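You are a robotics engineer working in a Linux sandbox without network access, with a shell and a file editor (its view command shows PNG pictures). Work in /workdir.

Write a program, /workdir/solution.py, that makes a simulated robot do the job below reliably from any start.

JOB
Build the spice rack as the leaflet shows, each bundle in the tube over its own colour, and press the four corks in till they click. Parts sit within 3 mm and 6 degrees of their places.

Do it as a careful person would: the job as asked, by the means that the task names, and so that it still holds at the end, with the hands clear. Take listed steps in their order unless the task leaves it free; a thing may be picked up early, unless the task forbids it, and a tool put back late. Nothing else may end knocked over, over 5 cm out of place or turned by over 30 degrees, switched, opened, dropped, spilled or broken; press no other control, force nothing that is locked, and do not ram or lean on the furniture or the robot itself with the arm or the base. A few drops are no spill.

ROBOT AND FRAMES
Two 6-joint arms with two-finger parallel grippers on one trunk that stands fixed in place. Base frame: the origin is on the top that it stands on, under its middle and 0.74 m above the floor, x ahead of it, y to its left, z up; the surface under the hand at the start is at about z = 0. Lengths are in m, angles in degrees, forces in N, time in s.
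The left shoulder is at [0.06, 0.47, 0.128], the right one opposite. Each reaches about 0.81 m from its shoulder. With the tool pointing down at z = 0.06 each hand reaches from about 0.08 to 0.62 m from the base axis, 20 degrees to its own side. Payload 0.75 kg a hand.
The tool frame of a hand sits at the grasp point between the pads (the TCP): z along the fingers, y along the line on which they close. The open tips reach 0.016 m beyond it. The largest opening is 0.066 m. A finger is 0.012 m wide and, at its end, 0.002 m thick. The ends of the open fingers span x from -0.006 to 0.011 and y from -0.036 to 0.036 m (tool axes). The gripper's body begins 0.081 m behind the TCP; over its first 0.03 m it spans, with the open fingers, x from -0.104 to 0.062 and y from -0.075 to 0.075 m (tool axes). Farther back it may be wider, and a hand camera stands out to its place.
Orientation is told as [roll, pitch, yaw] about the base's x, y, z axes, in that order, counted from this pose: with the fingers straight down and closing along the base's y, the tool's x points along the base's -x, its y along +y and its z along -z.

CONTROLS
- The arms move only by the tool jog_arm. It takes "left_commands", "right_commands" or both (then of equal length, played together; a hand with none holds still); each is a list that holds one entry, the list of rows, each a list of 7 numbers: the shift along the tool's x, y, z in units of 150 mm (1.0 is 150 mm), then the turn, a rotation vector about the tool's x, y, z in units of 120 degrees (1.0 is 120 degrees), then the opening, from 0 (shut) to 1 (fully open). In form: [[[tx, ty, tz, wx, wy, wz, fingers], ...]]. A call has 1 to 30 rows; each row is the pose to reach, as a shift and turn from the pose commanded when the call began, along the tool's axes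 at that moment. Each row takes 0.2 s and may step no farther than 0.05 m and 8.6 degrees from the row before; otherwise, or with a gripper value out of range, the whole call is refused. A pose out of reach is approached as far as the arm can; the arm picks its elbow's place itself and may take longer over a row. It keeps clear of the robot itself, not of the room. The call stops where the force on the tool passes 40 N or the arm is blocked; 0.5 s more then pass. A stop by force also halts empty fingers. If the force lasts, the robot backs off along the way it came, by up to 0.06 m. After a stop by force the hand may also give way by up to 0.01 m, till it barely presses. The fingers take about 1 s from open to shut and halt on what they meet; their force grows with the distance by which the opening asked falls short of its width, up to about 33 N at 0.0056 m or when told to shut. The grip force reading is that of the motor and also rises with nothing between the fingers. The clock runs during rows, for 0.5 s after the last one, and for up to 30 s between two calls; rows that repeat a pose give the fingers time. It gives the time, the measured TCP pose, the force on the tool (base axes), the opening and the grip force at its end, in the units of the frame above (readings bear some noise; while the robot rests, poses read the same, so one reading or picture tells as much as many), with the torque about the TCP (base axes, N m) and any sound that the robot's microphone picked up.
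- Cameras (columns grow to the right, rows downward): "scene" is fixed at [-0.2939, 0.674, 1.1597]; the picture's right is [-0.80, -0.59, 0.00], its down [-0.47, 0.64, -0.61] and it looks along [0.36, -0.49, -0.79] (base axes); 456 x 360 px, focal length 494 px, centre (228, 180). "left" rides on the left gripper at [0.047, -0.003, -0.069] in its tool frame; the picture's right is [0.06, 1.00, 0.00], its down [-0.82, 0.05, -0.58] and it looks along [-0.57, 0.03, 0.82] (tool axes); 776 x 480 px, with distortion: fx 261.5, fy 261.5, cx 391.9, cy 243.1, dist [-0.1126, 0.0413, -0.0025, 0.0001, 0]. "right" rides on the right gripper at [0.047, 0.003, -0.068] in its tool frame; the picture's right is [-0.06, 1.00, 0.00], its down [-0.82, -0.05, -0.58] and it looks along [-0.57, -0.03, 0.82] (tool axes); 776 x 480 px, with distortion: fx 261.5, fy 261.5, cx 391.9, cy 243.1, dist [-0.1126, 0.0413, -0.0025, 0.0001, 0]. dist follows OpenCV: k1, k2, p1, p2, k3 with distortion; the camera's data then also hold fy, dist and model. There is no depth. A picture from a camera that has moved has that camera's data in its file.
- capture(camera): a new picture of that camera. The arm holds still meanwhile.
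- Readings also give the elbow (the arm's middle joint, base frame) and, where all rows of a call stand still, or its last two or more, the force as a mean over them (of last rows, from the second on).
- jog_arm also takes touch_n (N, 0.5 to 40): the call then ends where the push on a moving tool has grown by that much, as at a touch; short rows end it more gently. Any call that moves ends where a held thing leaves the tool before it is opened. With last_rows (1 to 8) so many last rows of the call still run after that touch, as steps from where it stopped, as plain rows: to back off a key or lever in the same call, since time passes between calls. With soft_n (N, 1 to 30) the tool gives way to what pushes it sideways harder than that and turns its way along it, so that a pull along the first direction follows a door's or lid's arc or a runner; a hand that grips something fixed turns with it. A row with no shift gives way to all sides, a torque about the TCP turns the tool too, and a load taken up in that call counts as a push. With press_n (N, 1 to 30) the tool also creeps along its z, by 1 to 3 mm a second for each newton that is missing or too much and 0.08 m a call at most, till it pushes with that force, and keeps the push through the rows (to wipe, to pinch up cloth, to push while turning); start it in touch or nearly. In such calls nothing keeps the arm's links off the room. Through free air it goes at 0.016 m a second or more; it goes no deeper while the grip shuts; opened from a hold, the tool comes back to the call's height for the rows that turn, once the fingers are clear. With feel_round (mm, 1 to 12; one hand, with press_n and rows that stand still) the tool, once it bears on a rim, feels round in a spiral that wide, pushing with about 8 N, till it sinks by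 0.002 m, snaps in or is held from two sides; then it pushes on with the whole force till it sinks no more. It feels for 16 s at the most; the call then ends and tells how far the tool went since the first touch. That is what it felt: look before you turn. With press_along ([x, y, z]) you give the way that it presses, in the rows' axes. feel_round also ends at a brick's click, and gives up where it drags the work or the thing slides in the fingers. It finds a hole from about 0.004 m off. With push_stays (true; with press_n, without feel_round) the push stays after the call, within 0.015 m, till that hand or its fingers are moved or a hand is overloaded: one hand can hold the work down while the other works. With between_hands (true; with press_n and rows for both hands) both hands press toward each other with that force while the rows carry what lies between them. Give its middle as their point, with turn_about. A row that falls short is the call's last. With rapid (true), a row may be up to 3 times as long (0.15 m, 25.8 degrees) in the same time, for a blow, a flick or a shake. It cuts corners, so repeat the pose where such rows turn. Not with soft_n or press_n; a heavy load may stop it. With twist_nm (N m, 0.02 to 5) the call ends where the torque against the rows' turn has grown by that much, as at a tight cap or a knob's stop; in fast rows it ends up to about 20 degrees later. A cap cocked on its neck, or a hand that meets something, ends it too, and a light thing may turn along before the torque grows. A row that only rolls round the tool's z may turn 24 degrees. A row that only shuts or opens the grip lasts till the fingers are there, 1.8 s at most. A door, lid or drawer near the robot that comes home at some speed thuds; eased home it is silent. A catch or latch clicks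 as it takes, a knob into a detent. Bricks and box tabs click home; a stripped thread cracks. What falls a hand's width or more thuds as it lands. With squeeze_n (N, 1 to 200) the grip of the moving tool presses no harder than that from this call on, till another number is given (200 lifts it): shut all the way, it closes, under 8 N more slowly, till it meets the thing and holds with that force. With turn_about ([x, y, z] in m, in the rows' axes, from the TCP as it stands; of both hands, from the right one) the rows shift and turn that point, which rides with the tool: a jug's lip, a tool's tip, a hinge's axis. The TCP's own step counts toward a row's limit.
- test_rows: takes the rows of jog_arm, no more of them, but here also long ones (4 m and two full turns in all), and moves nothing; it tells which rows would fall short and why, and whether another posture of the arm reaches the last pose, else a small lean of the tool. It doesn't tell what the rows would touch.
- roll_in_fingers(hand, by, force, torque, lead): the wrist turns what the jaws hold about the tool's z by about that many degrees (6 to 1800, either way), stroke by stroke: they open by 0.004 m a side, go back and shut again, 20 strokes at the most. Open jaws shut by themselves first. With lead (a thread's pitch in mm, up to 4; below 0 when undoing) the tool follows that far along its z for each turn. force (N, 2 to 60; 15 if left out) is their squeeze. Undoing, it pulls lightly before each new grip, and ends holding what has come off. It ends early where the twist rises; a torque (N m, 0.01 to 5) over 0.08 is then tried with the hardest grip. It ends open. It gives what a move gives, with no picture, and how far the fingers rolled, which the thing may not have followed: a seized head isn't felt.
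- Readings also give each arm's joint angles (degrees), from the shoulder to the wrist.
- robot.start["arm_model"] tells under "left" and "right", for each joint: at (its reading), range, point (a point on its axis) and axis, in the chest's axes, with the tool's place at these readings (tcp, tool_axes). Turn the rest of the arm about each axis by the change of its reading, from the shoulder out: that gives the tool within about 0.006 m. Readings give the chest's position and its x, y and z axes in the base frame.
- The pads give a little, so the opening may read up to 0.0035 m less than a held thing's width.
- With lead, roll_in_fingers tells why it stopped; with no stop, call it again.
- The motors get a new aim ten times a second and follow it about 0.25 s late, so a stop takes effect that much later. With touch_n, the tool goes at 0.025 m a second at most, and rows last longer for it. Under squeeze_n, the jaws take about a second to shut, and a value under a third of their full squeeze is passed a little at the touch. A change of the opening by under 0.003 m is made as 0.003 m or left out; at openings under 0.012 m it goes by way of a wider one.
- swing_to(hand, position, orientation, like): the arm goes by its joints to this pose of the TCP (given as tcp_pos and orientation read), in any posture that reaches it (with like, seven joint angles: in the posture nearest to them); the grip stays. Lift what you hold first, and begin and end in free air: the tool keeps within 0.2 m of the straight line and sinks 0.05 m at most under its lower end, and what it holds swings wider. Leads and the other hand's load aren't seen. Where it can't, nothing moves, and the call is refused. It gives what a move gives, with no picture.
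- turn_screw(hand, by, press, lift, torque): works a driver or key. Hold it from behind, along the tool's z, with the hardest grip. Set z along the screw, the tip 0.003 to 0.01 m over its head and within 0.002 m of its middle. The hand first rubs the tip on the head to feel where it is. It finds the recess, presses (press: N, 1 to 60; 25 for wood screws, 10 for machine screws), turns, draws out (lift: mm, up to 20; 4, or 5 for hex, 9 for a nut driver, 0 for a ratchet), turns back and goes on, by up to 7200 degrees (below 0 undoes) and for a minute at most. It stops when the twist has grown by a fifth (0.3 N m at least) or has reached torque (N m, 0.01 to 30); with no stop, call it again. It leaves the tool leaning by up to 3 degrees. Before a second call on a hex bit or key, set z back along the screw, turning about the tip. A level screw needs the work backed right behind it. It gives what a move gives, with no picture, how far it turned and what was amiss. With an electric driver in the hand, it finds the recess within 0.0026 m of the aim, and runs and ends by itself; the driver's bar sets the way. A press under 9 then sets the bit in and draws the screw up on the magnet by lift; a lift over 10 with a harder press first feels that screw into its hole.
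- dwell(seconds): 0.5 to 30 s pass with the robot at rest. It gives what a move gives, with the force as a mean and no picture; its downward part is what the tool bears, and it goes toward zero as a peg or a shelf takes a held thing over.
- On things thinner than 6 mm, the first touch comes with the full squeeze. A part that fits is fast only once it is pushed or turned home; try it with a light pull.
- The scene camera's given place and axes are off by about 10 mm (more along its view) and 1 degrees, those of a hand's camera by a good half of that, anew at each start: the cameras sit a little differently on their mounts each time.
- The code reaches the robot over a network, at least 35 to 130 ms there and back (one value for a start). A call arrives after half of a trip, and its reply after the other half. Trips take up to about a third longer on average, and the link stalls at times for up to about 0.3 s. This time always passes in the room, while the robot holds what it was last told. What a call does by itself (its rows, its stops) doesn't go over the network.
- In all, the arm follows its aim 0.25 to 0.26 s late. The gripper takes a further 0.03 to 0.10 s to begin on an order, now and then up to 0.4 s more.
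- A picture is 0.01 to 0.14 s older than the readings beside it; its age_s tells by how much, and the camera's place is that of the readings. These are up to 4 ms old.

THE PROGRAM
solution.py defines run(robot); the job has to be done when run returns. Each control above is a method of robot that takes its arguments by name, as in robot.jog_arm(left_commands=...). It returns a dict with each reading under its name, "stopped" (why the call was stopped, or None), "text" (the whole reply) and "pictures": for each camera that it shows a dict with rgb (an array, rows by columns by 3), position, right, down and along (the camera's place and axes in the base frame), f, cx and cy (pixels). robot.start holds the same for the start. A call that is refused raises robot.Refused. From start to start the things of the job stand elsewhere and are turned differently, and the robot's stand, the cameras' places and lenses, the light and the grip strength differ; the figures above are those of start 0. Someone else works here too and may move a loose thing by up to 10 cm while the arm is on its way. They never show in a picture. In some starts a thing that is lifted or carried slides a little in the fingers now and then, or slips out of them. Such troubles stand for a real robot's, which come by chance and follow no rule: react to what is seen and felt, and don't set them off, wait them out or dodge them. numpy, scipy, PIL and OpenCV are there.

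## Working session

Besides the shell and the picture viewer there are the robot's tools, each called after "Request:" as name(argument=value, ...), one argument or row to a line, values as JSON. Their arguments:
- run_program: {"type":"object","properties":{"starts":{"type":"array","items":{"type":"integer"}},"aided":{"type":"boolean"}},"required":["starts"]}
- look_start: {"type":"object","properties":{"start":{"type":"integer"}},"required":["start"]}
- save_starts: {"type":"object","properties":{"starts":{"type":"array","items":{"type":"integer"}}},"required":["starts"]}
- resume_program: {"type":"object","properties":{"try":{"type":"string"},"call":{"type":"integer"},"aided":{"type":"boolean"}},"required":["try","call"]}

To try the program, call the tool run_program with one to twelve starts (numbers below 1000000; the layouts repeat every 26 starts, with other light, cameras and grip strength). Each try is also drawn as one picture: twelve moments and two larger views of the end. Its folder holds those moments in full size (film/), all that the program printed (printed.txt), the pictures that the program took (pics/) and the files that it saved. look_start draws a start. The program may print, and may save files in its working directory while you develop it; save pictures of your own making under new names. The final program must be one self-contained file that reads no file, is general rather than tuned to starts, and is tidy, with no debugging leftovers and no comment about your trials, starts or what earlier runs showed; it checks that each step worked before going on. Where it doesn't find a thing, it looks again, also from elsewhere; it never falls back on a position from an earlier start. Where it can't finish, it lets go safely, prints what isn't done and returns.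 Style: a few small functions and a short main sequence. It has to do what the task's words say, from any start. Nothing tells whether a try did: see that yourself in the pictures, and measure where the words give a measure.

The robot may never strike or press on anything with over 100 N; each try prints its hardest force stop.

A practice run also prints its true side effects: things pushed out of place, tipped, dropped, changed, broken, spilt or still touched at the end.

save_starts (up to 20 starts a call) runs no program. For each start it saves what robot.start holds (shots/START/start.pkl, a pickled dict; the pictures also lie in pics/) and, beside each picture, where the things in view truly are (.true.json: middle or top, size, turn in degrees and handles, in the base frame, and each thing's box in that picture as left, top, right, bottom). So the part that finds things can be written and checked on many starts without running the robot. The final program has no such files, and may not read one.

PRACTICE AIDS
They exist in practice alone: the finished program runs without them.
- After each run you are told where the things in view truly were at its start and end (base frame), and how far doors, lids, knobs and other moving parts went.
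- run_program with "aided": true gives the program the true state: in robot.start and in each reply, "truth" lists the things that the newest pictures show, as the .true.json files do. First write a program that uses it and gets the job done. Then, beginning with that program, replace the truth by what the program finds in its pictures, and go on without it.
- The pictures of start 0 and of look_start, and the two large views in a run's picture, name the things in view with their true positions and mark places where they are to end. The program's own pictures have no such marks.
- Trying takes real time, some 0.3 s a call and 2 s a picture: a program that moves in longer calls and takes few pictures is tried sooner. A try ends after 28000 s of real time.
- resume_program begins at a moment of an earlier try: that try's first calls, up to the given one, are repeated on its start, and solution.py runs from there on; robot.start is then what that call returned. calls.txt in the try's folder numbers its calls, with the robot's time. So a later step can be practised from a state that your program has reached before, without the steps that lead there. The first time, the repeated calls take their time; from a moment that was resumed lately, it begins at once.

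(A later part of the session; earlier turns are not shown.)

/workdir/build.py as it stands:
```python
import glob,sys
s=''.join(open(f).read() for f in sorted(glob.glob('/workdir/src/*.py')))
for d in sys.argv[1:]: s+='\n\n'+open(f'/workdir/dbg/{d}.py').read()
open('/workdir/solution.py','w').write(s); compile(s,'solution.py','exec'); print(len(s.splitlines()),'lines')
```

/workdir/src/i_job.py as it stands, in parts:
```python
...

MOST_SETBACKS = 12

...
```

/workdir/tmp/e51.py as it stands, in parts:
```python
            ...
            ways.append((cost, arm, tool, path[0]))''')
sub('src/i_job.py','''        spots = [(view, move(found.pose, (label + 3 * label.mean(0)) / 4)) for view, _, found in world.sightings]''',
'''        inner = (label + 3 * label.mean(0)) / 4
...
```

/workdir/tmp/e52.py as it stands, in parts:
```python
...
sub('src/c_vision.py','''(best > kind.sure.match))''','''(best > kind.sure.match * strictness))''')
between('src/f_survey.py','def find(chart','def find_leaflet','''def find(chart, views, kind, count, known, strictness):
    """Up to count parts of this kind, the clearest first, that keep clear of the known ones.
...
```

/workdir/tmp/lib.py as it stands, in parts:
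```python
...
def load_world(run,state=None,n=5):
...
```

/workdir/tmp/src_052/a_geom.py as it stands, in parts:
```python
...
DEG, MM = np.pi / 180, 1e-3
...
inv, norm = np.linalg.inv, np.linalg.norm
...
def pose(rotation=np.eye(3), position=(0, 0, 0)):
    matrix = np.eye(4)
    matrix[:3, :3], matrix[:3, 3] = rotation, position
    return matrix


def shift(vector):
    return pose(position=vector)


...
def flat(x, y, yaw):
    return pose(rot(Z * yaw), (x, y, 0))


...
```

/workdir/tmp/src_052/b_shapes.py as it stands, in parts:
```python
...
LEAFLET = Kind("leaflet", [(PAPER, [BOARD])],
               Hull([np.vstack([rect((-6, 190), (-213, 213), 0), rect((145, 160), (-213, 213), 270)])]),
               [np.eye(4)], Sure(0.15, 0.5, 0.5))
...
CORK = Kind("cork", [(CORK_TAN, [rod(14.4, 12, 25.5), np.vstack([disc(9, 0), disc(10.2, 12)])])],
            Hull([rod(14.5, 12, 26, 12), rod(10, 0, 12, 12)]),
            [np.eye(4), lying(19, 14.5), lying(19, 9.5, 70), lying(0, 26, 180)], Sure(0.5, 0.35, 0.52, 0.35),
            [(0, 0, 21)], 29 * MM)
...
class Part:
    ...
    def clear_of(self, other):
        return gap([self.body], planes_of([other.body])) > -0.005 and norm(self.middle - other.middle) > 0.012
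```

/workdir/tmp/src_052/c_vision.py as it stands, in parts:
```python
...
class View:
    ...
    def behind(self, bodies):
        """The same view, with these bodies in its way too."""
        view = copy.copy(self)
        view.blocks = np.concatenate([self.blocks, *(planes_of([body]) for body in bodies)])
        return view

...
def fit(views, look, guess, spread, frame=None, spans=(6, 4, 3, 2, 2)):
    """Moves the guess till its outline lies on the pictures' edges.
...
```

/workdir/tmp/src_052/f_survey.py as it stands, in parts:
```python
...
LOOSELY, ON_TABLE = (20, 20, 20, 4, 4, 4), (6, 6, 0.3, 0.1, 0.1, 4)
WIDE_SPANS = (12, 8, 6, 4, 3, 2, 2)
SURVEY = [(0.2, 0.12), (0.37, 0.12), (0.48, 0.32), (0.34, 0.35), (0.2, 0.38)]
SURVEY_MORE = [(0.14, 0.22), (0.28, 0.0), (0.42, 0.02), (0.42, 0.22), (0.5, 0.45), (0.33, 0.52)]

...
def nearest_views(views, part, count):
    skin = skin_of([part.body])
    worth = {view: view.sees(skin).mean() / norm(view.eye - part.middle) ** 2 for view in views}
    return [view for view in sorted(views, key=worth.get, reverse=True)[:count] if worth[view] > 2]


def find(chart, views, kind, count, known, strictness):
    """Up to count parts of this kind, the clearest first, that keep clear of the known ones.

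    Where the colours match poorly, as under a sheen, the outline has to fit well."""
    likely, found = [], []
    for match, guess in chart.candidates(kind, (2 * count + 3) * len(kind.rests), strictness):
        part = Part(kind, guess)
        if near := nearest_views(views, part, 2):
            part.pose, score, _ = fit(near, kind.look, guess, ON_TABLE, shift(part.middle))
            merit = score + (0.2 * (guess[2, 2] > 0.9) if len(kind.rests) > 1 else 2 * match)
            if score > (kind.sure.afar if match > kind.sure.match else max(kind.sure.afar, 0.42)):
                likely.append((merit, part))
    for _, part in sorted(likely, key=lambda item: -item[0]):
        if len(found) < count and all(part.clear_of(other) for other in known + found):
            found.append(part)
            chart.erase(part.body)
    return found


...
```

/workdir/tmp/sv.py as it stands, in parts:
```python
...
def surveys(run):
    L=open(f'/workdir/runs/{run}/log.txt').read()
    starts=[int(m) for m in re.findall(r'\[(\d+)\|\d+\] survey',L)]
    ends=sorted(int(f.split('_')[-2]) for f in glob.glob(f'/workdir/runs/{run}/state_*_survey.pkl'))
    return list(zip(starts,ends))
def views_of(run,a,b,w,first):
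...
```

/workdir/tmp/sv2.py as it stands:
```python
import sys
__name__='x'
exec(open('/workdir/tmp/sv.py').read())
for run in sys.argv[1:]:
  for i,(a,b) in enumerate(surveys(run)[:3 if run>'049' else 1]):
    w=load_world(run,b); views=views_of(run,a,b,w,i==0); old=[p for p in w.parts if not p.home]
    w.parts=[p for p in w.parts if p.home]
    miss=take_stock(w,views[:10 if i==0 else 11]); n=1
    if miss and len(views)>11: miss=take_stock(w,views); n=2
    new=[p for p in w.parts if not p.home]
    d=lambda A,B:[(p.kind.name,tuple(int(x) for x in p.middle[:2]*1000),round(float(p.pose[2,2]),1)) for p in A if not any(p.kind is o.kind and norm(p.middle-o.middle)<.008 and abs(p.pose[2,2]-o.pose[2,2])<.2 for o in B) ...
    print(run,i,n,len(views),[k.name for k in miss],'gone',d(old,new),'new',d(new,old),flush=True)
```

View /workdir/tmp/m.png

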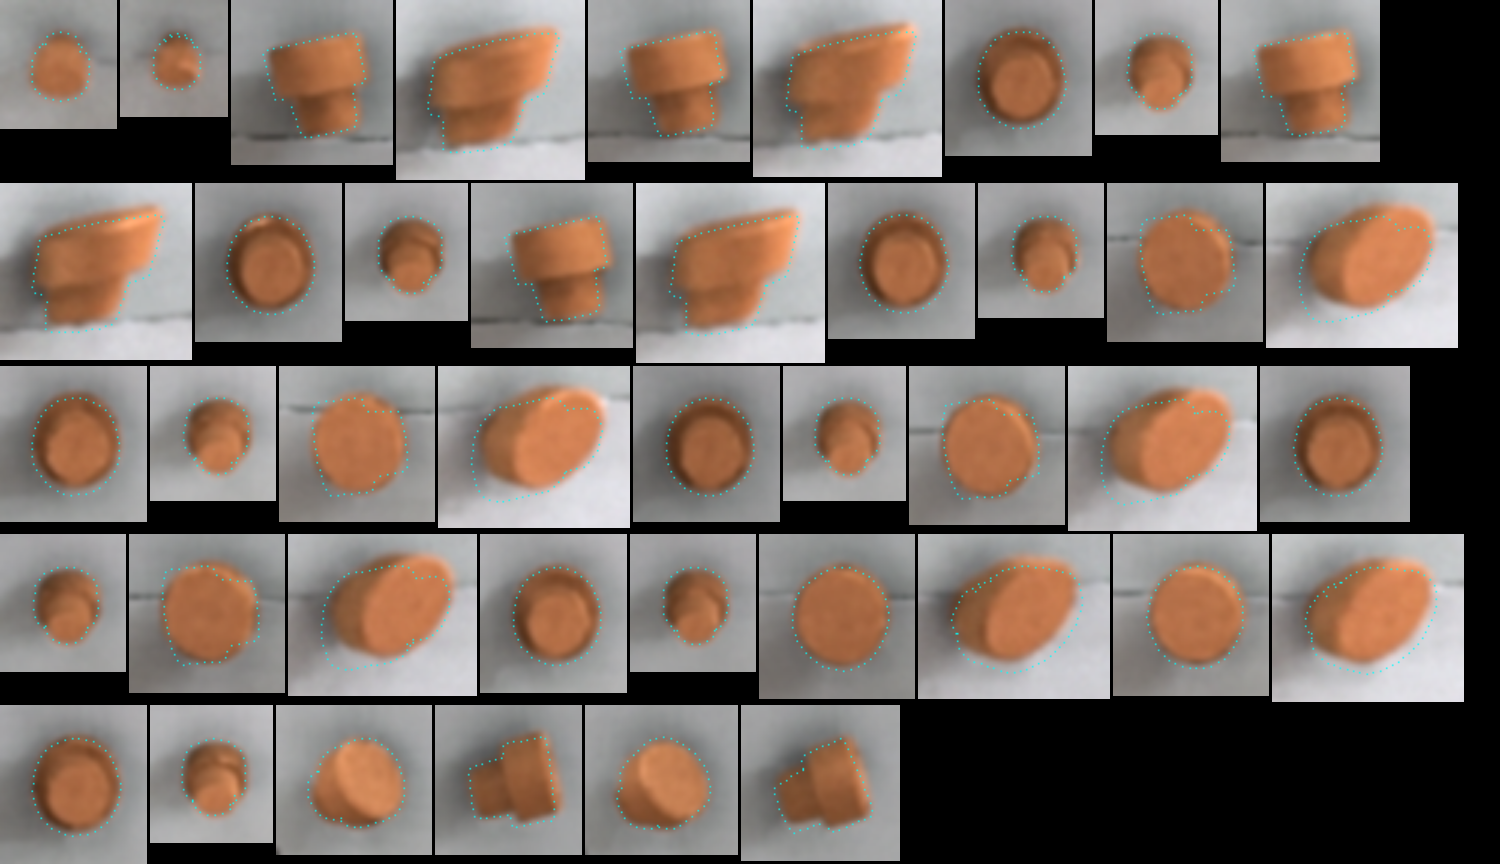

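```bash
cd /workdir && cat > tmp/ck2.py <<'EOF'
import sys
__name__='x'
exec(open('/workdir/tmp/sv.py').read())
def every_rest(part):
    for rest in part.kind.rests:
        for yaw in np.arange(0,360,30 if abs(rest[2,2])<.9 else 360)*DEG:
            t=Part(part.kind,flat(0,0,yaw)@rest)
            yield shift((part.middle-t.middle)*(1,1,0))@t.pose
for run in sys.argv[1:]:
  seen=[]
  for i,(a,b) in enumerate(surveys(run)):
    w=load_world(run,b); views=views_of(run,a,b,w,i==0)
    fixed=[p for p in w.parts if p.home]
    views=[v.behind([p.body for p in fixed if p.kind is not LEAFLET]) for v in views]
    for p in w.parts:
        if p.kind is CORK and not p.home:
            if sum(norm(p.middle-s)<.004 for s in seen)>=2: continue
            seen.append(p.middle)
            near=nearest_views(views,p,4); t=time.time()
            res={}
            for g in every_rest(p):
                f=fit(near,CORK.look,g,(6,6,.3,.1,.1,15),shift(p.middle))
                sc=[fit([v],CORK.look,f.pose,(3,3,3,.1,.1,4),shift(p.middle),(4,2,2)).score for v in near]
                k=round(f.pose[2,2],1)
                if np.mean(sc)>res.get(k,(0,))[0]: res[k]=(np.mean(sc),f.pose)
            o=sorted(res,key=lambda k:-res[k][0])
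            print(run[-3:],i,(p.middle*1000).round()[:2].astype(int),len(near),'was',round(p.pose[2,2],1),'now',o[0]+0,[round(float(v[0]),2) for k,v in res.items()],flush=True)
EOF
python tmp/ck2.py 055_start101 055_start103 > tmp/ck_a.txt 2>&1 & python tmp/ck2.py 055_start106 055_start108 > tmp/ck_b.txt 2>&1; wait; cat tmp/ck_a.txt tmp/ck_b.txt | cut -c1-130
```

```text
101 0 [ 524 -210] 3 was 1.0 now 1.0 [0.8, 0.61, 0.7, 0.49]
101 0 [228   4] 2 was 1.0 now 1.0 [0.97, 0.55, 0.71, 0.96]
101 0 [ 367 -349] 3 was 1.0 now 1.0 [0.94, 0.59, 0.69, 0.83]
101 0 [258 383] 2 was 1.0 now -1.0 [0.9, 0.56, 0.61, 0.99]
101 1 [228   4] 2 was 1.0 now 1.0 [0.95, 0.54, 0.68, 0.92]
101 1 [ 524 -210] 3 was 1.0 now 1.0 [0.98, 0.73, 0.75, 0.75]
101 1 [ 367 -349] 3 was 1.0 now 1.0 [0.95, 0.58, 0.69, 0.75]
101 1 [203 303] 2 was 1.0 now 0.0 [0.55, 0.89, 0.66, 0.43]
101 2 [203 303] 2 was 0.0 now 0.0 [0.53, 0.95, 0.63, 0.42]
101 3 [200 -79] 3 was 1.0 now 1.0 [0.89, 0.57, 0.63, 0.73]
101 4 [200 -79] 3 was 1.0 now 1.0 [0.91, 0.55, 0.64, 0.7]
101 5 [217 -79] 3 was 1.0 now 0.0 [0.45, 0.96, 0.64, 0.45]
101 6 [218 -79] 3 was 0.0 now 0.0 [0.45, 0.95, 0.69, 0.5]
101 8 [205 -74] 3 was 0.3 now 0.3 [0.56, 0.75, 0.83, 0.53]
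101 9 [205 -69] 3 was 1.0 now 0.3 [0.56, 0.71, 0.84, 0.52]
101 9 [ 254 -186] 3 was -1.0 now 0.3 [0.49, 0.61, 0.88, 0.53]
101 10 [206 -73] 3 was 0.3 now 0.3 [0.54, 0.72, 0.84, 0.5]
101 10 [ 249 -189] 3 was 1.0 now 0.3 [0.51, 0.59, 0.87, 0.56]
101 11 [200 -41] 3 was 1.0 now 1.0 [0.93, 0.61, 0.61, 0.74]
101 11 [ 249 -189] 3 was 1.0 now 0.3 [0.5, 0.57, 0.89, 0.57]
103 0 [ 355 -403] 3 was 1.0 now 1.0 [0.93, 0.61, 0.67, 0.7]
103 0 [ 577 -309] 3 was 1.0 now 1.0 [0.94, 0.76, 0.77, 0.66]
103 0 [471  91] 2 was 1.0 now 1.0 [0.9, 0.7, 0.82, 0.82]
103 0 [284 323] 3 was 1.0 now 1.0 [0.88, 0.52, 0.58, 0.8]
103 1 [202  81] 2 was 1.0 now 1.0 [0.97, 0.58, 0.59, 0.75]
103 1 [ 577 -309] 4 was 1.0 now 1.0 [0.75, 0.73, 0.74, 0.64]
103 1 [ 355 -403] 3 was 1.0 now 1.0 [0.89, 0.58, 0.7, 0.71]
103 1 [471  91] 2 was 1.0 now 1.0 [0.92, 0.62, 0.72, 0.78]
103 2 [203  80] 2 was 1.0 now 1.0 [0.93, 0.56, 0.59, 0.85]
103 3 [199  80] 2 was 1.0 now 1.0 [0.91, 0.56, 0.58, 0.8]
103 6 [189  87] 2 was 1.0 now 0.3 [0.46, 0.55, 0.86, 0.52]
103 7 [191  86] 2 was 0.3 now 0.3 [0.49, 0.56, 0.86, 0.54]
106 0 [ 557 -214] 2 was 1.0 now 1.0 [0.8, 0.8, 0.8, 0.57]
106 0 [ 303 -428] 3 was 1.0 now 1.0 [0.93, 0.61, 0.64, 0.76]
106 0 [401 423] 4 was 1.0 now 1.0 [0.96, 0.61, 0.69, 0.71]
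106 0 [213 184] 2 was 1.0 now 1.0 [0.99, 0.63, 0.69, 0.75]
106 1 [ 441 -320] 3 was 1.0 now 1.0 [0.97, 0.63, 0.74, 0.78]
106 1 [ 303 -428] 3 was 1.0 now 1.0 [0.93, 0.6, 0.63, 0.72]
106 1 [ 557 -214] 2 was 1.0 now 0.0 [0.79, 0.84, 0.84, 0.65]
106 1 [213 184] 3 was 1.0 now 1.0 [0.92, 0.61, 0.63, 0.64]
106 2 [201 167] 3 was 1.0 now 1.0 [0.96, 0.61, 0.61, 0.66]
106 3 [215 167] 3 was 0.0 now 0.3 [0.44, 0.5, 0.89, 0.38]
106 4 [214 168] 3 was 0.3 now 0.3 [0.39, 0.52, 0.9, 0.4]
106 5 [320 240] 2 was 1.0 now 1.0 [1.0, 0.46, 0.58, 0.97]
106 6 [ 408 -344] 4 was -1.0 now -1.0 [0.7, 0.56, 0.6, 0.97]
106 7 [ 409 -344] 4 was -1.0 now -1.0 [0.62, 0.56, 0.59, 0.95]
106 8 [219 170] 3 was 1.0 now 0.3 [0.41, 0.54, 0.91, 0.4]
106 11 [202 158] 3 was 1.0 now 1.0 [0.92, 0.59, 0.6, 0.64]
106 12 [ 394 -370] 4 was -1.0 now 0.3 [0.55, 0.63, 0.99, 0.59]
108 0 [ 223 -221] 2 was 1.0 now 1.0 [1.0, 0.51, 0.65, 0.95]
108 0 [ 596 -413] 2 was 1.0 now 0.0 [0.8, 0.95, 0.82, 0.57]
108 0 [290 372] 3 was 1.0 now 1.0 [0.92, 0.5, 0.53, 0.72]
108 0 [ 387 -504] 1 was 1.0 now 1.0 [1.0, 0.7, 0.85, 0.76]
108 1 [ 387 -504] 4 was 1.0 now 1.0 [0.85, 0.54, 0.62, 0.54]
108 1 [ 594 -412] 3 was 1.0 now 1.0 [0.84, 0.69, 0.77, 0.53]
108 1 [290 372] 3 was 1.0 now 1.0 [0.91, 0.56, 0.54, 0.76]
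108 1 [178  72] 3 was -0.0 now 0.0 [0.33, 0.97, 0.44, 0.37]
108 2 [ 261 -240] 4 was 1.0 now 1.0 [0.89, 0.53, 0.62, 0.69]
108 2 [177  72] 3 was -0.0 now 0.0 [0.34, 0.98, 0.46, 0.4]
108 3 [371 131] 4 was 1.0 now -1.0 [0.6, 0.51, 0.58, 0.87]
108 4 [376 131] 4 was -1.0 now -1.0 [0.59, 0.51, 0.55, 0.93]
108 5 [375 131] 4 was -1.0 now -1.0 [0.56, 0.55, 0.57, 0.91]
108 5 [199  81] 3 was 1.0 now 1.0 [0.96, 0.61, 0.61, 0.72]
108 6 [372 131] 4 was 1.0 now -1.0 [0.64, 0.5, 0.56, 0.94]
108 6 [203  81] 3 was 1.0 now 1.0 [0.94, 0.6, 0.64, 0.69]
108 7 [197  70] 3 was 1.0 now 1.0 [0.97, 0.56, 0.61, 0.72]
108 8 [198  72] 3 was 1.0 now 1.0 [0.92, 0.6, 0.63, 0.73]
108 9 [198  79] 3 was 1.0 now 1.0 [0.99, 0.61, 0.62, 0.74]
108 11 [395 272] 4 was 0.3 now 0.3 [0.57, 0.64, 0.88, 0.56]
108 12 [394 271] 4 was 0.3 now 0.3 [0.58, 0.63, 0.9, 0.56]
```

```bash
cd /workdir && python - <<'EOF'
p='src/f_survey.py'; s=open(p).read()
s=s.replace('''def find(chart, views, kind, count, known, strictness):
''','''def best_rest(views, part):
    """Of all the ways the part may lie on its spot, the one that each of the views bears out best."""
    def merit(where):
        fits = [fit([view], kind.look, where, (3, 3, 3, 0.1, 0.1, 4), frame, (4, 2, 2)) for view in views]
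        return np.mean([found.score for found in fits]) + UPRIGHT_BONUS * (where[2, 2] > 0.9)

    kind, frame = part.kind, shift(part.middle)
    ways = [flat(0, 0, yaw * DEG) @ rest for rest in kind.rests
            for yaw in (range(0, 360, 30) if abs(rest[2, 2]) < 0.9 else [0])]
    ways = [shift((part.middle - Part(kind, way).middle) * (1, 1, 0)) @ way for way in ways]
    return max((fit(views, kind.look, way, (6, 6, 0.3, 0.1, 0.1, 15), frame).pose for way in ways), key=merit)


def find(chart, views, kind, count, known, strictness):
''')
s=s.replace("merit = score + (0.2 * (guess[2, 2] > 0.9) if","merit = score + (UPRIGHT_BONUS * (guess[2, 2] > 0.9) if")
s=s.replace('''    for _, part in sorted(likely, key=lambda item: -item[0]):
        if len(found) < count and all(part.clear_of(other) for other in known + found):
''','''    for merit, part in sorted(likely, key=lambda item: -item[0]):
        if len(found) < count and all(part.clear_of(other) for other in known + found):
            if len(kind.rests) > 1 and merit < 0.85 and (near := nearest_views(views, part, 4)):
                part.pose = best_rest(near, part)
''')
s=s.replace("WIDE_SPANS = (12, 8, 6, 4, 3, 2, 2)\n","WIDE_SPANS = (12, 8, 6, 4, 3, 2, 2)\nUPRIGHT_BONUS = 0.2\n")
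open(p,'w').write(s)
p='src/i_job.py'; s=open(p).read()
s=s.replace("MOST_SETBACKS = 12","MOST_SETBACKS = 20")
open(p,'w').write(s)
p='tmp/sv2.py'; s=open(p).read()
s=s.replace("[:3 if run>'049' else 1]","[:99 if run>'055' else 3]")
open(p,'w').write(s)
EOF
awk 'length>110{print FILENAME": "FNR}' src/*.py
python tmp/sv2.py 055_start101 055_start103 > tmp/ck_a.txt 2>&1 & python tmp/sv2.py 055_start106 055_start108 > tmp/ck_b.txt 2>&1; wait; cat tmp/ck_a.txt tmp/ck_b.txt | cut -c1-200
```

```text
055_start101 0 1 10 [] gone [] new []
055_start101 1 1 10 [] gone [('cork', (202, 303), 1.0)] new [('cork', (202, 303), -0.0)]
055_start101 2 1 10 [] gone [] new []
055_start101 3 1 10 [] gone [('cork', (202, 303), 1.0)] new [('cork', (202, 303), -0.0)]
055_start101 4 1 10 [] gone [('cork', (202, 301), 0.3)] new [('cork', (202, 303), -0.0)]
055_start101 5 1 10 [] gone [('cork', (216, -78), 1.0)] new [('cork', (217, -79), 0.0)]
055_start101 6 1 10 [] gone [] new []
055_start101 7 1 10 [] gone [] new []
055_start101 8 1 10 [] gone [] new []
055_start101 9 1 10 [] gone [('cork', (205, -68), 1.0), ('cork', (254, -186), -1.0)] new [('cork', (204, -73), 0.3), ('cork', (249, -188), 0.3)]
055_start101 10 1 10 [] gone [('cork', (205, -72), 0.3), ('cork', (249, -188), 1.0)] new [('cork', (204, -68), 1.0), ('cork', (249, -188), 0.3)]
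055_start101 11 1 10 [] gone [('cork', (249, -188), 1.0)] new [('cork', (249, -188), 0.3)]
055_start101 12 2 20 [] gone [] new [('cork', (250, -188), 0.3)]
055_start103 0 1 10 [] gone [] new []
055_start103 1 1 10 [] gone [] new []
055_start103 2 1 10 [] gone [] new []
055_start103 3 1 10 [] gone [] new []
055_start103 4 1 10 [] gone [] new []
055_start103 5 1 10 [] gone [] new []
055_start103 6 1 10 [] gone [('cork', (189, 87), 1.0)] new [('cork', (190, 85), 0.3)]
055_start103 7 1 10 [] gone [] new []
055_start106 0 1 10 [] gone [] new []
055_start106 1 1 10 [] gone [] new []
055_start106 2 1 10 [] gone [] new []
055_start106 3 1 10 [] gone [('cork', (214, 167), 0.0)] new [('cork', (214, 167), 0.3)]
055_start106 4 1 10 [] gone [] new []
055_start106 5 1 10 [] gone [] new []
055_start106 6 1 10 [] gone [('cork', (212, 166), 1.0)] new [('cork', (214, 167), 0.3)]
055_start106 7 1 10 [] gone [('cork', (214, 167), 0.0)] new [('cork', (214, 167), 0.3)]
055_start106 8 1 10 [] gone [('cork', (219, 170), 1.0)] new [('cork', (214, 167), 0.3)]
055_start106 9 1 10 [] gone [('cork', (215, 167), 0.0)] new [('cork', (214, 167), 0.3)]
055_start106 10 1 10 [] gone [] new []
055_start106 11 1 10 [] gone [] new []
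055_start106 12 1 10 [] gone [('cork', (393, -369), -1.0)] new [('cork', (393, -369), 0.3)]
055_start108 0 1 10 [] gone [] new []
055_start108 1 1 10 [] gone [] new []
055_start108 2 1 10 [] gone [] new []
055_start108 3 1 10 [] gone [('cork', (371, 131), 1.0)] new [('cork', (375, 131), -1.0)]
055_start108 4 1 10 [] gone [] new []
055_start108 5 1 10 [] gone [] new []
055_start108 6 1 10 [] gone [('cork', (371, 130), 1.0)] new [('cork', (375, 131), -1.0)]
055_start108 7 1 10 [] gone [('cork', (371, 131), 1.0)] new [('cork', (375, 131), -1.0)]
055_start108 8 1 10 [] gone [] new []
055_start108 9 1 10 [] gone [] new []
055_start108 10 1 10 [] gone [] new []
055_start108 11 1 10 [] gone [] new []
055_start108 12 1 10 [] gone [] new []
```

```bash
cd /workdir && sed -i 's/merit < 0.85 and/merit < 0.95 and/' src/f_survey.py && A=$(ls runs | grep -E '^(049|051|052)' | sed -n '1~2p') && B=$(ls runs | grep -E '^(049|051|052)' | sed -n '2~2p') && (python tmp/sv2.py $A > tmp/ck_a.txt 2>&1 & python tmp/sv2.py $B 055_start101 > tmp/ck_b.txt 2>&1; wait); cat tmp/ck_a.txt tmp/ck_b.txt | grep -v "\[\] gone \[\] new \[\]" | cut -c1-200; cat tmp/ck_a.txt tmp/ck_b.txt | wc -l
```

```text
049_start61 1 1 10 [] gone [('cork', (576, -240), 0.3)] new [('cork', (572, -236), 1.0)]
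052_start106 1 1 10 [] gone [('cork', (155, -112), 1.0)] new [('cork', (157, -114), 0.3)]
049_start57 0 1 20 [] gone [] new [('post', (235, -407), 0.0)]
049_start57 1 1 20 [] gone [] new [('post', (235, -408), -0.0)]
049_start57 2 1 20 [] gone [] new [('post', (235, -408), -0.0)]
052_start107 0 1 10 [] gone [('tube', (202, -175), -0.0)] new [('tube', (211, -177), -0.0)]
055_start101 1 1 10 [] gone [('cork', (202, 303), 1.0)] new [('cork', (202, 303), -0.0)]
055_start101 3 1 10 [] gone [('cork', (202, 303), 1.0)] new [('cork', (202, 303), -0.0)]
055_start101 4 1 10 [] gone [('cork', (202, 301), 0.3)] new [('cork', (202, 303), -0.0)]
055_start101 5 1 10 [] gone [('cork', (216, -78), 1.0)] new [('cork', (217, -79), 0.0)]
055_start101 9 1 10 [] gone [('cork', (205, -68), 1.0), ('cork', (254, -186), -1.0)] new [('cork', (204, -73), 0.3), ('cork', (249, -188), 0.3)]
055_start101 10 1 10 [] gone [('cork', (205, -72), 0.3), ('cork', (249, -188), 1.0)] new [('cork', (204, -68), 1.0), ('cork', (249, -188), 0.3)]
055_start101 11 1 10 [] gone [('cork', (249, -188), 1.0)] new [('cork', (249, -188), 0.3)]
055_start101 12 2 20 [] gone [] new [('cork', (250, -188), 0.3)]
80
```

```bash
cd /workdir && cat src/a_geom.py src/d_arm.py src/g_plan.py
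```

```text
"""Builds the spice rack: posts, rail, tubes, bundles, corks.

Both arms are first calibrated on the rack's foot. Each part is then found in the hand cameras,
picked up, measured in the grip by the other hand's camera, eased into its place and checked.
Poses are 4x4 matrices in the base frame, in metres; the shapes are written in millimetres.
"""
import contextlib
import copy
import itertools
from collections import namedtuple
from dataclasses import dataclass, replace

import cv2
import numpy as np
from scipy.ndimage import uniform_filter1d
from scipy.optimize import least_squares, linear_sum_assignment
from scipy.spatial import ConvexHull
from scipy.spatial.transform import Rotation

X, Y, Z = np.eye(3)
DEG, MM = np.pi / 180, 1e-3
DOWN = np.diag([-1.0, 1.0, -1.0])
CHANCE = np.random.default_rng(0)
inv, norm = np.linalg.inv, np.linalg.norm


class Trouble(Exception):
    """A step did not work out."""


class Lost(Trouble):
    """The part is not in the fingers any more."""


# ---------------------------------------------------------------- poses and solids

def rot(vector):
    return cv2.Rodrigues(np.array(vector, float))[0]


def rotvec(matrix):
    return Rotation.from_matrix(matrix[:3, :3]).as_rotvec()


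def pose(rotation=np.eye(3), position=(0, 0, 0)):
    matrix = np.eye(4)
    matrix[:3, :3], matrix[:3, 3] = rotation, position
    return matrix


def shift(vector):
    return pose(position=vector)


def twist(six):
    return pose(rot(six[3:]), six[:3])


def flat(x, y, yaw):
    return pose(rot(Z * yaw), (x, y, 0))


def move(matrix, points):
    return np.asarray(points) @ matrix[:3, :3].T + matrix[:3, 3]


def unit(vector):
    return vector / (norm(vector, axis=-1, keepdims=True) + 1e-12)


def bearing(vector):
    return np.arctan2(vector[1], vector[0])


def blend(start, end, share):
    """The pose that lies this share of the way from start to end."""
    turned = rot(rotvec(end @ inv(start)) * share) @ start[:3, :3]
    return pose(turned, start[:3, 3] + (end - start)[:3, 3] * share)


def leaning(azimuth, tilt, roll=0.0):
    """Tool axes with the fingers leaning out of the vertical toward the azimuth."""
    return rot(Z * azimuth) @ rot(-Y * tilt) @ DOWN @ rot(Z * roll)


def disc(radius, z, x=0, corners=24):
    angle = np.arange(corners) * 2 * np.pi / corners
    radius = radius * (1 + 3.3 / corners ** 2)
    return np.c_[x + radius * np.cos(angle), radius * np.sin(angle), np.full(corners, z)] * MM


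def rod(radius, z0, z1, corners=24):
    return np.vstack([disc(radius, z0, 0, corners), disc(radius, z1, 0, corners)])


def rect(xs, ys, z):
    return np.array([[xs[i], ys[j], z] for i, j in ((0, 0), (1, 0), (1, 1), (0, 1))]) * MM


def box(xs, ys, zs):
    return np.vstack([rect(xs, ys, z) for z in zs])


class Hull:
    """Convex pieces, each spanned by two rings of corners: their planes and points on them."""

    def __init__(self, pieces, spacing=10):
        self.planes = np.array([self.faces(piece) for piece in pieces])
        self.skin = np.vstack([self.dots(piece, spacing * MM) for piece in pieces])

    @staticmethod
    def faces(piece):
        planes = np.unique(ConvexHull(piece).equations.round(6), axis=0)
        return np.resize(planes, (14, 4))

    @staticmethod
    def dots(piece, spacing):
        def line(a, b, **options):
            return np.linspace(a, b, int(norm(b - a, axis=-1).max() / spacing) + 2, **options)

        low, high = np.split(piece, 2)
        rings = [*line(low, high), *((end + end.mean(0)) / 2 for end in (low, high))]
        points = np.vstack([line(a, b)[1:] for ring in rings
                            for a, b in zip(ring, np.roll(ring, 1, 0))])
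        return points[np.unique((points / spacing * 1.5).round(), axis=0, return_index=True)[1]]


def planes_of(bodies):
    return np.concatenate([hull.planes @ inv(where) for hull, where in bodies])


def skin_of(bodies):
    return np.vstack([move(where, hull.skin) for hull, where in bodies])


def heights(planes, points):
    """How far each point lies outside each plane: pieces by planes by points."""
    points = np.c_[points, np.ones(len(points))].astype(np.float32)
    return (planes.reshape(-1, 4).astype(np.float32) @ points.T).reshape(len(planes), 14, -1)


def gap(bodies, planes):
    return float(heights(planes, skin_of(bodies)).max(1).min())


# ---------------------------------------------------------------- the arms

WIDE_OPEN = 0.066
LEAST_BEND = 10 * DEG  # a straighter elbow may flip over
MOST_LEAN = 60 * DEG  # of the upper arm backward, which keeps the elbow out of the room
# For each joint: how much the upper arm, forearm and hand weigh on it; and in degrees its
# friction, its further friction for each metre of that lever, and its sag for each metre.
BURDEN = np.array([[0, 0, 0], [1, 0.75, 0.25], [0, 1, 0.4], [0, 0, 1], [0, 0, 1], [0, 0, 0]])
FRICTION, LOAD_FRICTION, SAG = np.array([[0.15, 0.46, 0.37, 0.13, 0.24, 0.17],
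                                         [0, 1.64, 0.13, 0.56, 0.15, 0],
                                         [0, 3.36, 1.23, 2.31, 1.09, 0]]) * DEG
STIFFNESS = np.array([170, 170, 250, 58, 58, 27])  # N m per radian


def camera_pose(picture):
    axes = np.c_[picture["right"], picture["down"], picture["along"]]
    return pose(Rotation.from_matrix(axes).as_matrix(), picture["position"])


class Arm:
    """One arm's kinematics and moves. Joints and poses are the true ones, as calibrated."""

    def __init__(self, robot, side):
        model = robot.start["arm_model"][side]
        self.robot, self.side, self.partner = robot, side, None
        self.signs = np.array([-1, 1, 1, -1, 1, -1]) if side == "left" else np.ones(6)
        self.limits = np.sort([self.radians(ends) for ends in np.transpose(model["range"])], axis=0)
        spans = np.diff([*np.array(model["point"])[[1, 3, 5]], model["tcp"]], axis=0)
        waist, shoulder = self.radians(model["at"])[:2]
        self.shoulder = np.add(model["point"][1], robot.start["chest position"])
        self.links = norm(spans, axis=1)
        self.bend = np.arctan2(spans[0] @ rot(Z * waist) @ X, spans[0, 2]) - shoulder
        self.limits[0, 1:3] = -MOST_LEAN, self.bend + LEAST_BEND
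        self.errors = np.zeros(12)
        self.load, self.grip, self.opening, self.table_colour = None, None, WIDE_OPEN, None
        self.heard = ""
        self.note(robot.start)
        self.aim, self.trim = self.read, 0
        self.mount = inv(self.forward(self.read)) @ camera_pose(robot.start["pictures"][side])

    def radians(self, angles):
        return np.delete(angles, 2) * self.signs * DEG

    def note(self, reply):
        axes = Rotation.from_euler("xyz", reply[self.side + "_orientation"], degrees=True).as_matrix()
        rough = self.radians(reply[self.side + "_joint angles"])
        fine = self.postures(pose(axes @ DOWN, reply[self.side + "_tcp_pos"]), -1)
        self.read = next((q for q in fine if abs(q - rough).max() < DEG), rough)
        self.width, self.reply = reply[self.side + "_width"], reply

    def call(self, control, **arguments):
        reply = getattr(self.robot, control)(**arguments)
        for arm in (self, self.partner):
            arm.heard += reply["text"].partition("heard:")[2]
            if control != "capture":
                arm.note(reply)
        return reply

    def forearm(self, q):
        waist = rot(Z * q[0])
        elbow = self.shoulder + waist @ rot(Y * (q[1] + self.bend)) @ Z * self.links[0]
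        return pose(waist @ rot(Y * (q[1] + q[2])), elbow)

    def forward(self, q):
        wrist = pose(rot(Z * q[3]) @ rot(Y * q[4]) @ rot(Z * q[5]), Z * self.links[1])
        return self.forearm(q) @ wrist @ shift(Z * self.links[2])

    def postures(self, tool, margin=4 * DEG):
        """The sets of joint angles that give this tool pose."""
        upper, fore, hand = self.links
        wrist = tool[:3, 3] - tool[:3, 2] * hand - self.shoulder
        cosine = (wrist @ wrist - upper ** 2 - fore ** 2) / (2 * upper * fore)
        if abs(cosine) >= 1:
            return []
        elbow, waist = np.arccos(cosine), bearing(wrist)
        lift = np.arccos(wrist[2] / norm(wrist)) - np.arctan2(fore * np.sin(elbow), upper + fore * cosine)
        rest = (rot(Z * waist) @ rot(Y * (lift + elbow))).T @ tool[:3, :3]
        both = np.array([[waist, lift - self.bend, elbow + self.bend, bearing(way * rest[:, 2]),
                          way * np.arccos(np.clip(rest[2, 2], -1, 1)),
                          np.arctan2(way * rest[2, 1], -way * rest[2, 0])] for way in (1, -1)])
        return [q for q in both if np.minimum(q - self.limits[0], self.limits[1] - q).min() > margin]

    def follow(self, tool, q, margin=DEG):
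        """The posture for this tool pose that continues posture q, if there is one."""
        return next((new for new in self.postures(tool, margin) if abs(new - q).max() < 60 * DEG), None)

    def onward(self, tool, q):
        if (new := self.follow(tool, q)) is None:
            raise Trouble(f"the {self.side} arm cannot reach along there")
        return new

    def camera(self, read, errors=None):
        """The camera's pose at these joint readings. errors: six joint offsets, six of the mount."""
        errors = self.errors if errors is None else errors
        return self.forward(read + errors[:6]) @ self.mount @ twist(errors[6:])

    def command(self, q, way):
        """The aim that brings the soft joints to q, each coming forward (way 1) or back (-1)."""
        fore, tool = self.forearm(q), self.forward(q)
        links = [fore[:3, 3] - self.shoulder, fore[:3, 2] * self.links[1], tool[:3, 2] * self.links[2]]
        axes = [Z, fore[:3, 1], fore[:3, 1], fore[:3, 2], fore[:3, :3] @ rot(Z * q[3]) @ Y, tool[:3, 2]]
        lever = (np.cross(Z, BURDEN @ links) * axes).sum(1)
        return q - self.errors[:6] + self.trim + way * (FRICTION + LOAD_FRICTION * abs(lever)) - SAG * lever

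    @property
    def q(self):
        return self.read + self.errors[:6]

    @property
    def tool(self):
        return self.forward(self.q)

    @property
    def held(self):
        return self.tool @ inv(self.grip)

    @property
    def holding(self):
        return bool(self.load) and self.width > 0.4 * self.load.kind.width

    @property
    def clicked(self):
        return "snap" in self.heard or "click" in self.heard

    def fingers(self, tool, opening):
        return [(FINGER, tool @ pose(rot(Z * turn)) @ shift(Y * opening / 2)) for turn in (0, np.pi)]

    def limbs(self, q):
        return [(HAND, self.forward(q)), (FOREARM, self.forearm(q))]

    def bodies(self, q):
        """The arm in this posture, with what it holds."""
        tool = self.forward(q)
        held = [(self.load.kind.hull, tool @ inv(self.grip))] if self.load else []
        return self.fingers(tool, self.width) + self.limbs(q) + held

    def aims(self, path):
        """What to command so that the joints pass through these postures."""
        steps = np.diff([self.q, *path], axis=0) / (0.06 * DEG)
        ways = itertools.accumulate(steps, lambda way, step: np.clip(way + step, -1, 1), initial=0)
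        return [self.command(q, way) for q, way in zip(path, list(ways)[1:])]

    def swing(self, q):
        """Goes by the joints to this posture, by halves where need be. Tells whether it got there."""
        tips = np.array([self.forward(between)[:3, 3] for between in np.linspace(self.q, q, 7)])
        straight = norm(tips - np.linspace(tips[0], tips[-1], 7), axis=1).max() < 0.12
        level, span = tips[:, 2].min() > min(tips[[0, -1], 2]) - 0.03, abs(q - self.q).max()
        if straight and level and span < 150 * DEG and self.order_swing(q):
            return abs(self.q - q).max() < 8 * DEG
        cuts = [self.q + (q - self.q) * share for share in (0.5, 0.35, 0.65)]
        cut = max(cuts, key=lambda cut: min(abs(cut[4]), 15 * DEG))
        return span > 12 * DEG and self.swing(cut) and self.swing(q)

    def order_swing(self, q):
        """Tells whether the robot took the order."""
        self.trim = 0
        aim = self.aims([q])[0]
        tool = self.forward(aim)
        angles = Rotation.from_matrix(tool[:3, :3] @ DOWN).as_euler("xyz", degrees=True)
        try:
            self.call("swing_to", hand=self.side, position=tool[:3, 3].tolist(), orientation=angles.tolist(),
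                      like=np.insert(aim * self.signs / DEG, 2, 0).tolist())
        except self.robot.Refused:
            return False
        self.aim = self.read if self.reply["stopped"] else aim
        self.check_hold()
        if self.reply["stopped"]:
            raise Trouble(f"the {self.side} arm was stopped on its way")
        return True

    def jog(self, aims, **options):
        steps = [inv(self.forward(self.aim)) @ self.forward(aim) for aim in aims]
        rows = [[*(step[:3, 3] / 0.15), *(rotvec(step) / (120 * DEG)), self.opening / WIDE_OPEN]
                for step in steps]
        try:
            self.call("jog_arm", **{self.side + "_commands": [np.array(rows).tolist()]}, **options)
        except self.robot.Refused as refusal:
            raise Trouble(f"the {self.side} arm refuses a move: {refusal}") from refusal
        short = "out of reach" in self.reply["text"]
        self.aim = self.read if short or self.reply["stopped"] else aims[-1]
        self.check_hold()
        if short and norm((self.tool - self.forward(aims[-1] + self.errors[:6]))[:3, 3]) > 0.02:
            raise Trouble(f"the {self.side} arm falls short")

    def check_hold(self):
        if self.load and not self.holding:
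            raise Lost(f"the {self.load.kind.name} is not in the fingers")

    def glide(self, goal, pace=0.008):
        """Moves the tool along a straight line."""
        start, path = self.tool, [self.q]
        length = max(norm((goal - start)[:3, 3]) / pace, norm(rotvec(goal @ inv(start))) / (3 * DEG))
        for share in np.linspace(0, 1, int(np.clip(length + 1, 2, 30)) + 1)[1:]:
            path.append(self.onward(blend(start, goal, share), path[-1]))
        self.jog(self.aims(path[1:]))

    def steer(self, goal, tolerance=0.0012, tries=3, pace=0.004):
        """Glides through free air to the goal, again and again till the tool is close to it."""
        for _ in range(tries):
            self.glide(goal, pace)
            self.trim = self.trim + 0.3 * (self.onward(goal, self.q) - self.q)
            if norm((self.tool - goal)[:3, 3] * (1, 1, 0.5)) < tolerance:
                break

    def stir(self, goal, radius):
        """Takes the held part to its goal in small criss-cross strokes, which spare the stiff shoulder."""
        def spot(q):
            off = inv(goal) @ self.forward(q) @ inv(self.grip)
            return np.r_[off[:3, 3], rotvec(off) * norm(self.load.kind.hull.skin[:, :2], axis=1).max()]

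        end, rows = self.onward(goal @ self.grip, self.q), np.arange(1, 31)
        ways = (rows / 14 + CHANCE.uniform(0, 2)) * np.pi
        slopes = np.transpose([(spot(end + tiny) - spot(end)) * 1e5 for tiny in np.eye(6) / 1e5])
        sideways = np.linalg.pinv(slopes * (1, 0, 1, 1, 1, 1), 1e-3)[:, :2]
        strokes = radius * np.sin(rows * np.pi / 3) * [np.cos(ways), np.sin(ways)]
        shares = np.interp(rows, (0, 3, 30), (0, 0.45, 1))[:, None]
        self.jog(self.aims(self.q + (end - self.q) * shares + (sideways @ strokes).T))

    def push(self, point, force):
        """Bears with this force on what the tool touches at the point."""
        local = move(inv(self.tool), point)
        torques = [(move(self.forward(self.q + tiny), local) - point) @ force * 1e5
                   for tiny in np.eye(6) / 1e5]
        aim = self.command(self.q, np.clip(torques, -1, 1)) + torques / STIFFNESS
        self.jog([*np.linspace(self.aim, aim, 5)[1:], aim, aim])

    def open_to(self, width, **options):
        if width != self.opening:
            self.opening = width
            self.jog([self.aim], **options)


# ---------------------------------------------------------------- planning a transfer

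# A seat, in mm in the foot's frame: where along it the part goes, the height at which it is
# let go, the height at which it ends, and the heights of the rims that it has to pass.
Seat = namedtuple("Seat", "kind x release home gates")
# A plan: the part's pose as taken, the tool in the part's frame, the fingers' opening, the
# posture above the part, the part's pose when let go, and its seat (None: on the table).
Plan = namedtuple("Plan", "cost arm part lying grip opening above goal seat", defaults=(None, None))
TILTS = np.array([-20, 0, 15, 30, 45]) * DEG
RISE, HOVER, BACK_OFF = 0.06, 0.03, 0.035
EASY = 8.5


def cheapest(plans):
    return min(filter(None, plans), key=lambda plan: plan.cost, default=None)


def anywhere(kind):
    """The points to take a part by if it only has to go elsewhere on the table."""
    if kind in (RAIL, CORK):
        return [(x, 0, 7.5) for x in (0, -23, 23, -46, 46)] if kind is RAIL else kind.holds
    return np.outer(np.linspace(0.14, 0.86, 5), Z * kind.hull.skin[:, 2].max() / MM)


def grasps(part, holds):
    """Ways to take a part where it lies, as (the part's pose, the tool's pose)."""
    standing = abs(part.pose[2, 2]) > 0.5
    tilts = TILTS[-1:] if part.upside_down else TILTS[int(standing):]
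    for turn in range(0, 360, 180 if part.kind.reversible else 30 if standing else 360):
        lying = shift(part.middle) @ flat(0, 0, turn * DEG) @ shift(-part.middle) @ part.pose
        azimuth = bearing(lying[:, 0] if standing else -lying[:, 2])
        for tilt, hold, roll in itertools.product(tilts, holds, (0, np.pi)):
            point, axes = move(lying, np.array(hold) * MM), leaning(azimuth, tilt, roll)
            lowest = point[2] - 0.008 * np.cos(tilt) - 0.006 * abs(np.sin(tilt))
            yield lying, pose(axes, point - axes[:, 2] * (0.008 + max(0.0015 - lowest, 0) / np.cos(tilt)))


def strain(arm, tools):
    """The easiest way to pass through these tool poses without a change of posture: cost, postures."""
    options = [(np.inf, None)]
    for q in arm.postures(tools[0]):
        path = [q]
        for tool in tools[1:]:
            path.append(None if path[-1] is None else arm.follow(tool, path[-1], 4 * DEG))
        if path[-1] is not None and abs(np.array(path)[:, 4]).min() > 14 * DEG:
            qs = np.array(path) / DEG
            limit = np.minimum(qs - arm.limits[0] / DEG, arm.limits[1] / DEG - qs).min()
            cost = sum(max(0, 1 - have / want) * 4 for have, want in
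                       ((limit, 12), (abs(qs[:, 4]).min(), 35), (qs[:, 2].min(), 45)))
            options.append((cost + abs(qs[:, 3]).max() / 150, path))
    return min(options, key=lambda option: option[0])


def crowding(arm, path, opening, planes):
    """A cost for how close the open fingers and the arm come to things in these postures."""
    with_table = np.concatenate([planes, planes_of([(TABLE, np.eye(4))])])
    room = min(min(gap(arm.fingers(arm.forward(q), opening), planes), gap(arm.limbs(q), with_table) - 0.01)
               for q in path)
    return np.interp(room / MM, (-3, 0, 2, 4, 7, 12), (30, 12, 5, 2, 0.7, 0), left=np.inf)


def pick_options(world, part, holds):
    """The ways to pick the part up, as plans that have no goal yet."""
    planes, options = planes_of(world.things(part)), []
    for arm, (lying, tool) in itertools.product(world.arms, list(grasps(part, holds))):
        cost, path = strain(arm, [shift(Z * RISE) @ tool, tool])
        if path:
            crowd, opening = min((crowding(arm, path[1:], part.kind.width + spare, planes) + 0.016 / spare,
                                  part.kind.width + spare) for spare in (0.006, 0.01, 0.016))
            cost += crowd + norm((tool[:3, 3] - part.middle)[:2]) / 0.04 + CHANCE.random() * world.setbacks
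            options.append(Plan(cost, arm, part, lying, inv(lying) @ tool, opening, path[0]))
    return sorted((option for option in options if option.cost < np.inf), key=lambda option: option.cost)


def release_opening(kind):
    return kind.width + 0.008


def way_in(grip, goal, entry):
    """The tool's poses over the goal, at it and backed off from it."""
    tool = goal @ grip
    return [shift(Z * (entry + HOVER)) @ tool, tool, tool @ shift(-Z * BACK_OFF)]


def awkwardness(option, goal):
    """A cost for fingers that point upward, and for a hand that hides the seat from the other one."""
    fingers = (goal @ option.grip)[:3, 2]
    away = unit((goal[:3, 3] - option.arm.partner.shoulder) * (1, 1, 0))
    return 2 * max(fingers[2], 0) + 4 * bool(option.seat) * max(fingers @ away, 0)


def best_plan(world, options, goals, entry):
    """The cheapest of the options together with one of the goals, if any can be done."""
    best, trials = None, []
    for option, goal in itertools.product(options, goals):
        cost, path = strain(option.arm, way_in(option.grip, goal, entry))
        if path:
            trials.append((option.cost + cost + awkwardness(option, goal), option, goal, path))
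    for cost, option, goal, path in sorted(trials, key=lambda trial: trial[0]):
        if best and cost >= best.cost:
            break
        planes = planes_of(world.things(option.part))
        cost += crowding(option.arm, path, release_opening(option.part.kind), planes)
        if cost < (best.cost if best else np.inf):
            best = option._replace(cost=cost, goal=goal)
    return best


def gate_heights(seat):
    """How far above its place of release the part meets each rim."""
    return [(gate - seat.release) * MM for gate in seat.gates]


def plan_seating(world, part, seat):
    """The best way to bring the part straight to the seat."""
    place = world.foot.pose @ shift(np.array([seat.x, 0, seat.release]) * MM)
    goals = [place @ flat(0, 0, turn * DEG) for turn in range(0, 360, 180 if seat.kind is RAIL else 15)]
    options = [option._replace(seat=seat) for option in pick_options(world, part, seat.kind.holds)]
    return best_plan(world, options[:100], goals, gate_heights(seat)[0])


def free_spots(world, part):
    """Poses for the part on the strip of the table where the kit was laid out, the roomiest first."""
    def room(where):
        across = skin_of([(part.kind.hull, where)])[:, 1]
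        if across.min() < world.strip[0] or across.max() > world.strip[1]:
            return -1
        return min(gap([(part.kind.hull, where)], planes), 0.09) - 0.02 * norm(where[:3] - part.pose[:3])

    planes, centred = planes_of(world.things(part)), shift(-part.middle * (1, 1, 0)) @ part.pose
    if part.upside_down:
        centred = lying(19, 21, 105)
    spots = [flat(x, y, turn * DEG) @ centred for x in (0.2, 0.26, 0.32, 0.38, 0.44)
             for y in np.linspace(-0.48, 0.48, 25) for turn in range(0, 360, 45)]
    return sorted((spot for spot in spots if room(spot) > -0.02), key=room, reverse=True)


def plan_shifting(world, part, seat):
    """The best way to lay the part somewhere else, at the cost of the harder of the two transfers."""
    options = pick_options(world, part, anywhere(part.kind))
    trial, plans = copy.copy(world), []
    for spot in free_spots(world, part)[:400] if options else ():
        if plan := best_plan(world, options[:40], [spot], RISE - HOVER):
            shifted = Part(part.kind, spot)
            trial.parts = [shifted if other is part else other for other in world.parts]
            onward = plan_seating(trial, shifted, seat)
            plans.append(onward and plan._replace(cost=max(plan.cost, onward.cost + 2) + 1))
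            if len(plans) >= 25 or onward and onward.cost < 5 and plan.cost < options[0].cost + 2:
                break
    return cheapest(plans)


def plan_next(world, seats):
    """The easiest transfer toward filling one of these seats; by way of the table where that is easier."""
    loose = [part for part in world.parts if not part.home]
    pairs = [(part, seat) for seat in seats for part in loose if part.kind is seat.kind]
    best = cheapest(plan_seating(world, *pair) for pair in pairs)
    for pair in pairs:
        if not best or best.cost > EASY:
            best = cheapest([best, plan_shifting(world, *pair)])
    if not best:
        raise Trouble(f"no {seats[0].kind.name} can be taken")
    return best
```

```bash
cd /workdir && python build.py && python -m pyflakes solution.py 2>&1 | head; python -c "import ast;ast.parse(open('solution.py').read())"; grep -n "say(\|STATE\|pickle\|open(" solution.py | head; wc -l solution.py; cp solution.py tmp/final_056.py
```

```text
1704 lines
python3.13: No module named pyflakes
1704 solution.py
```

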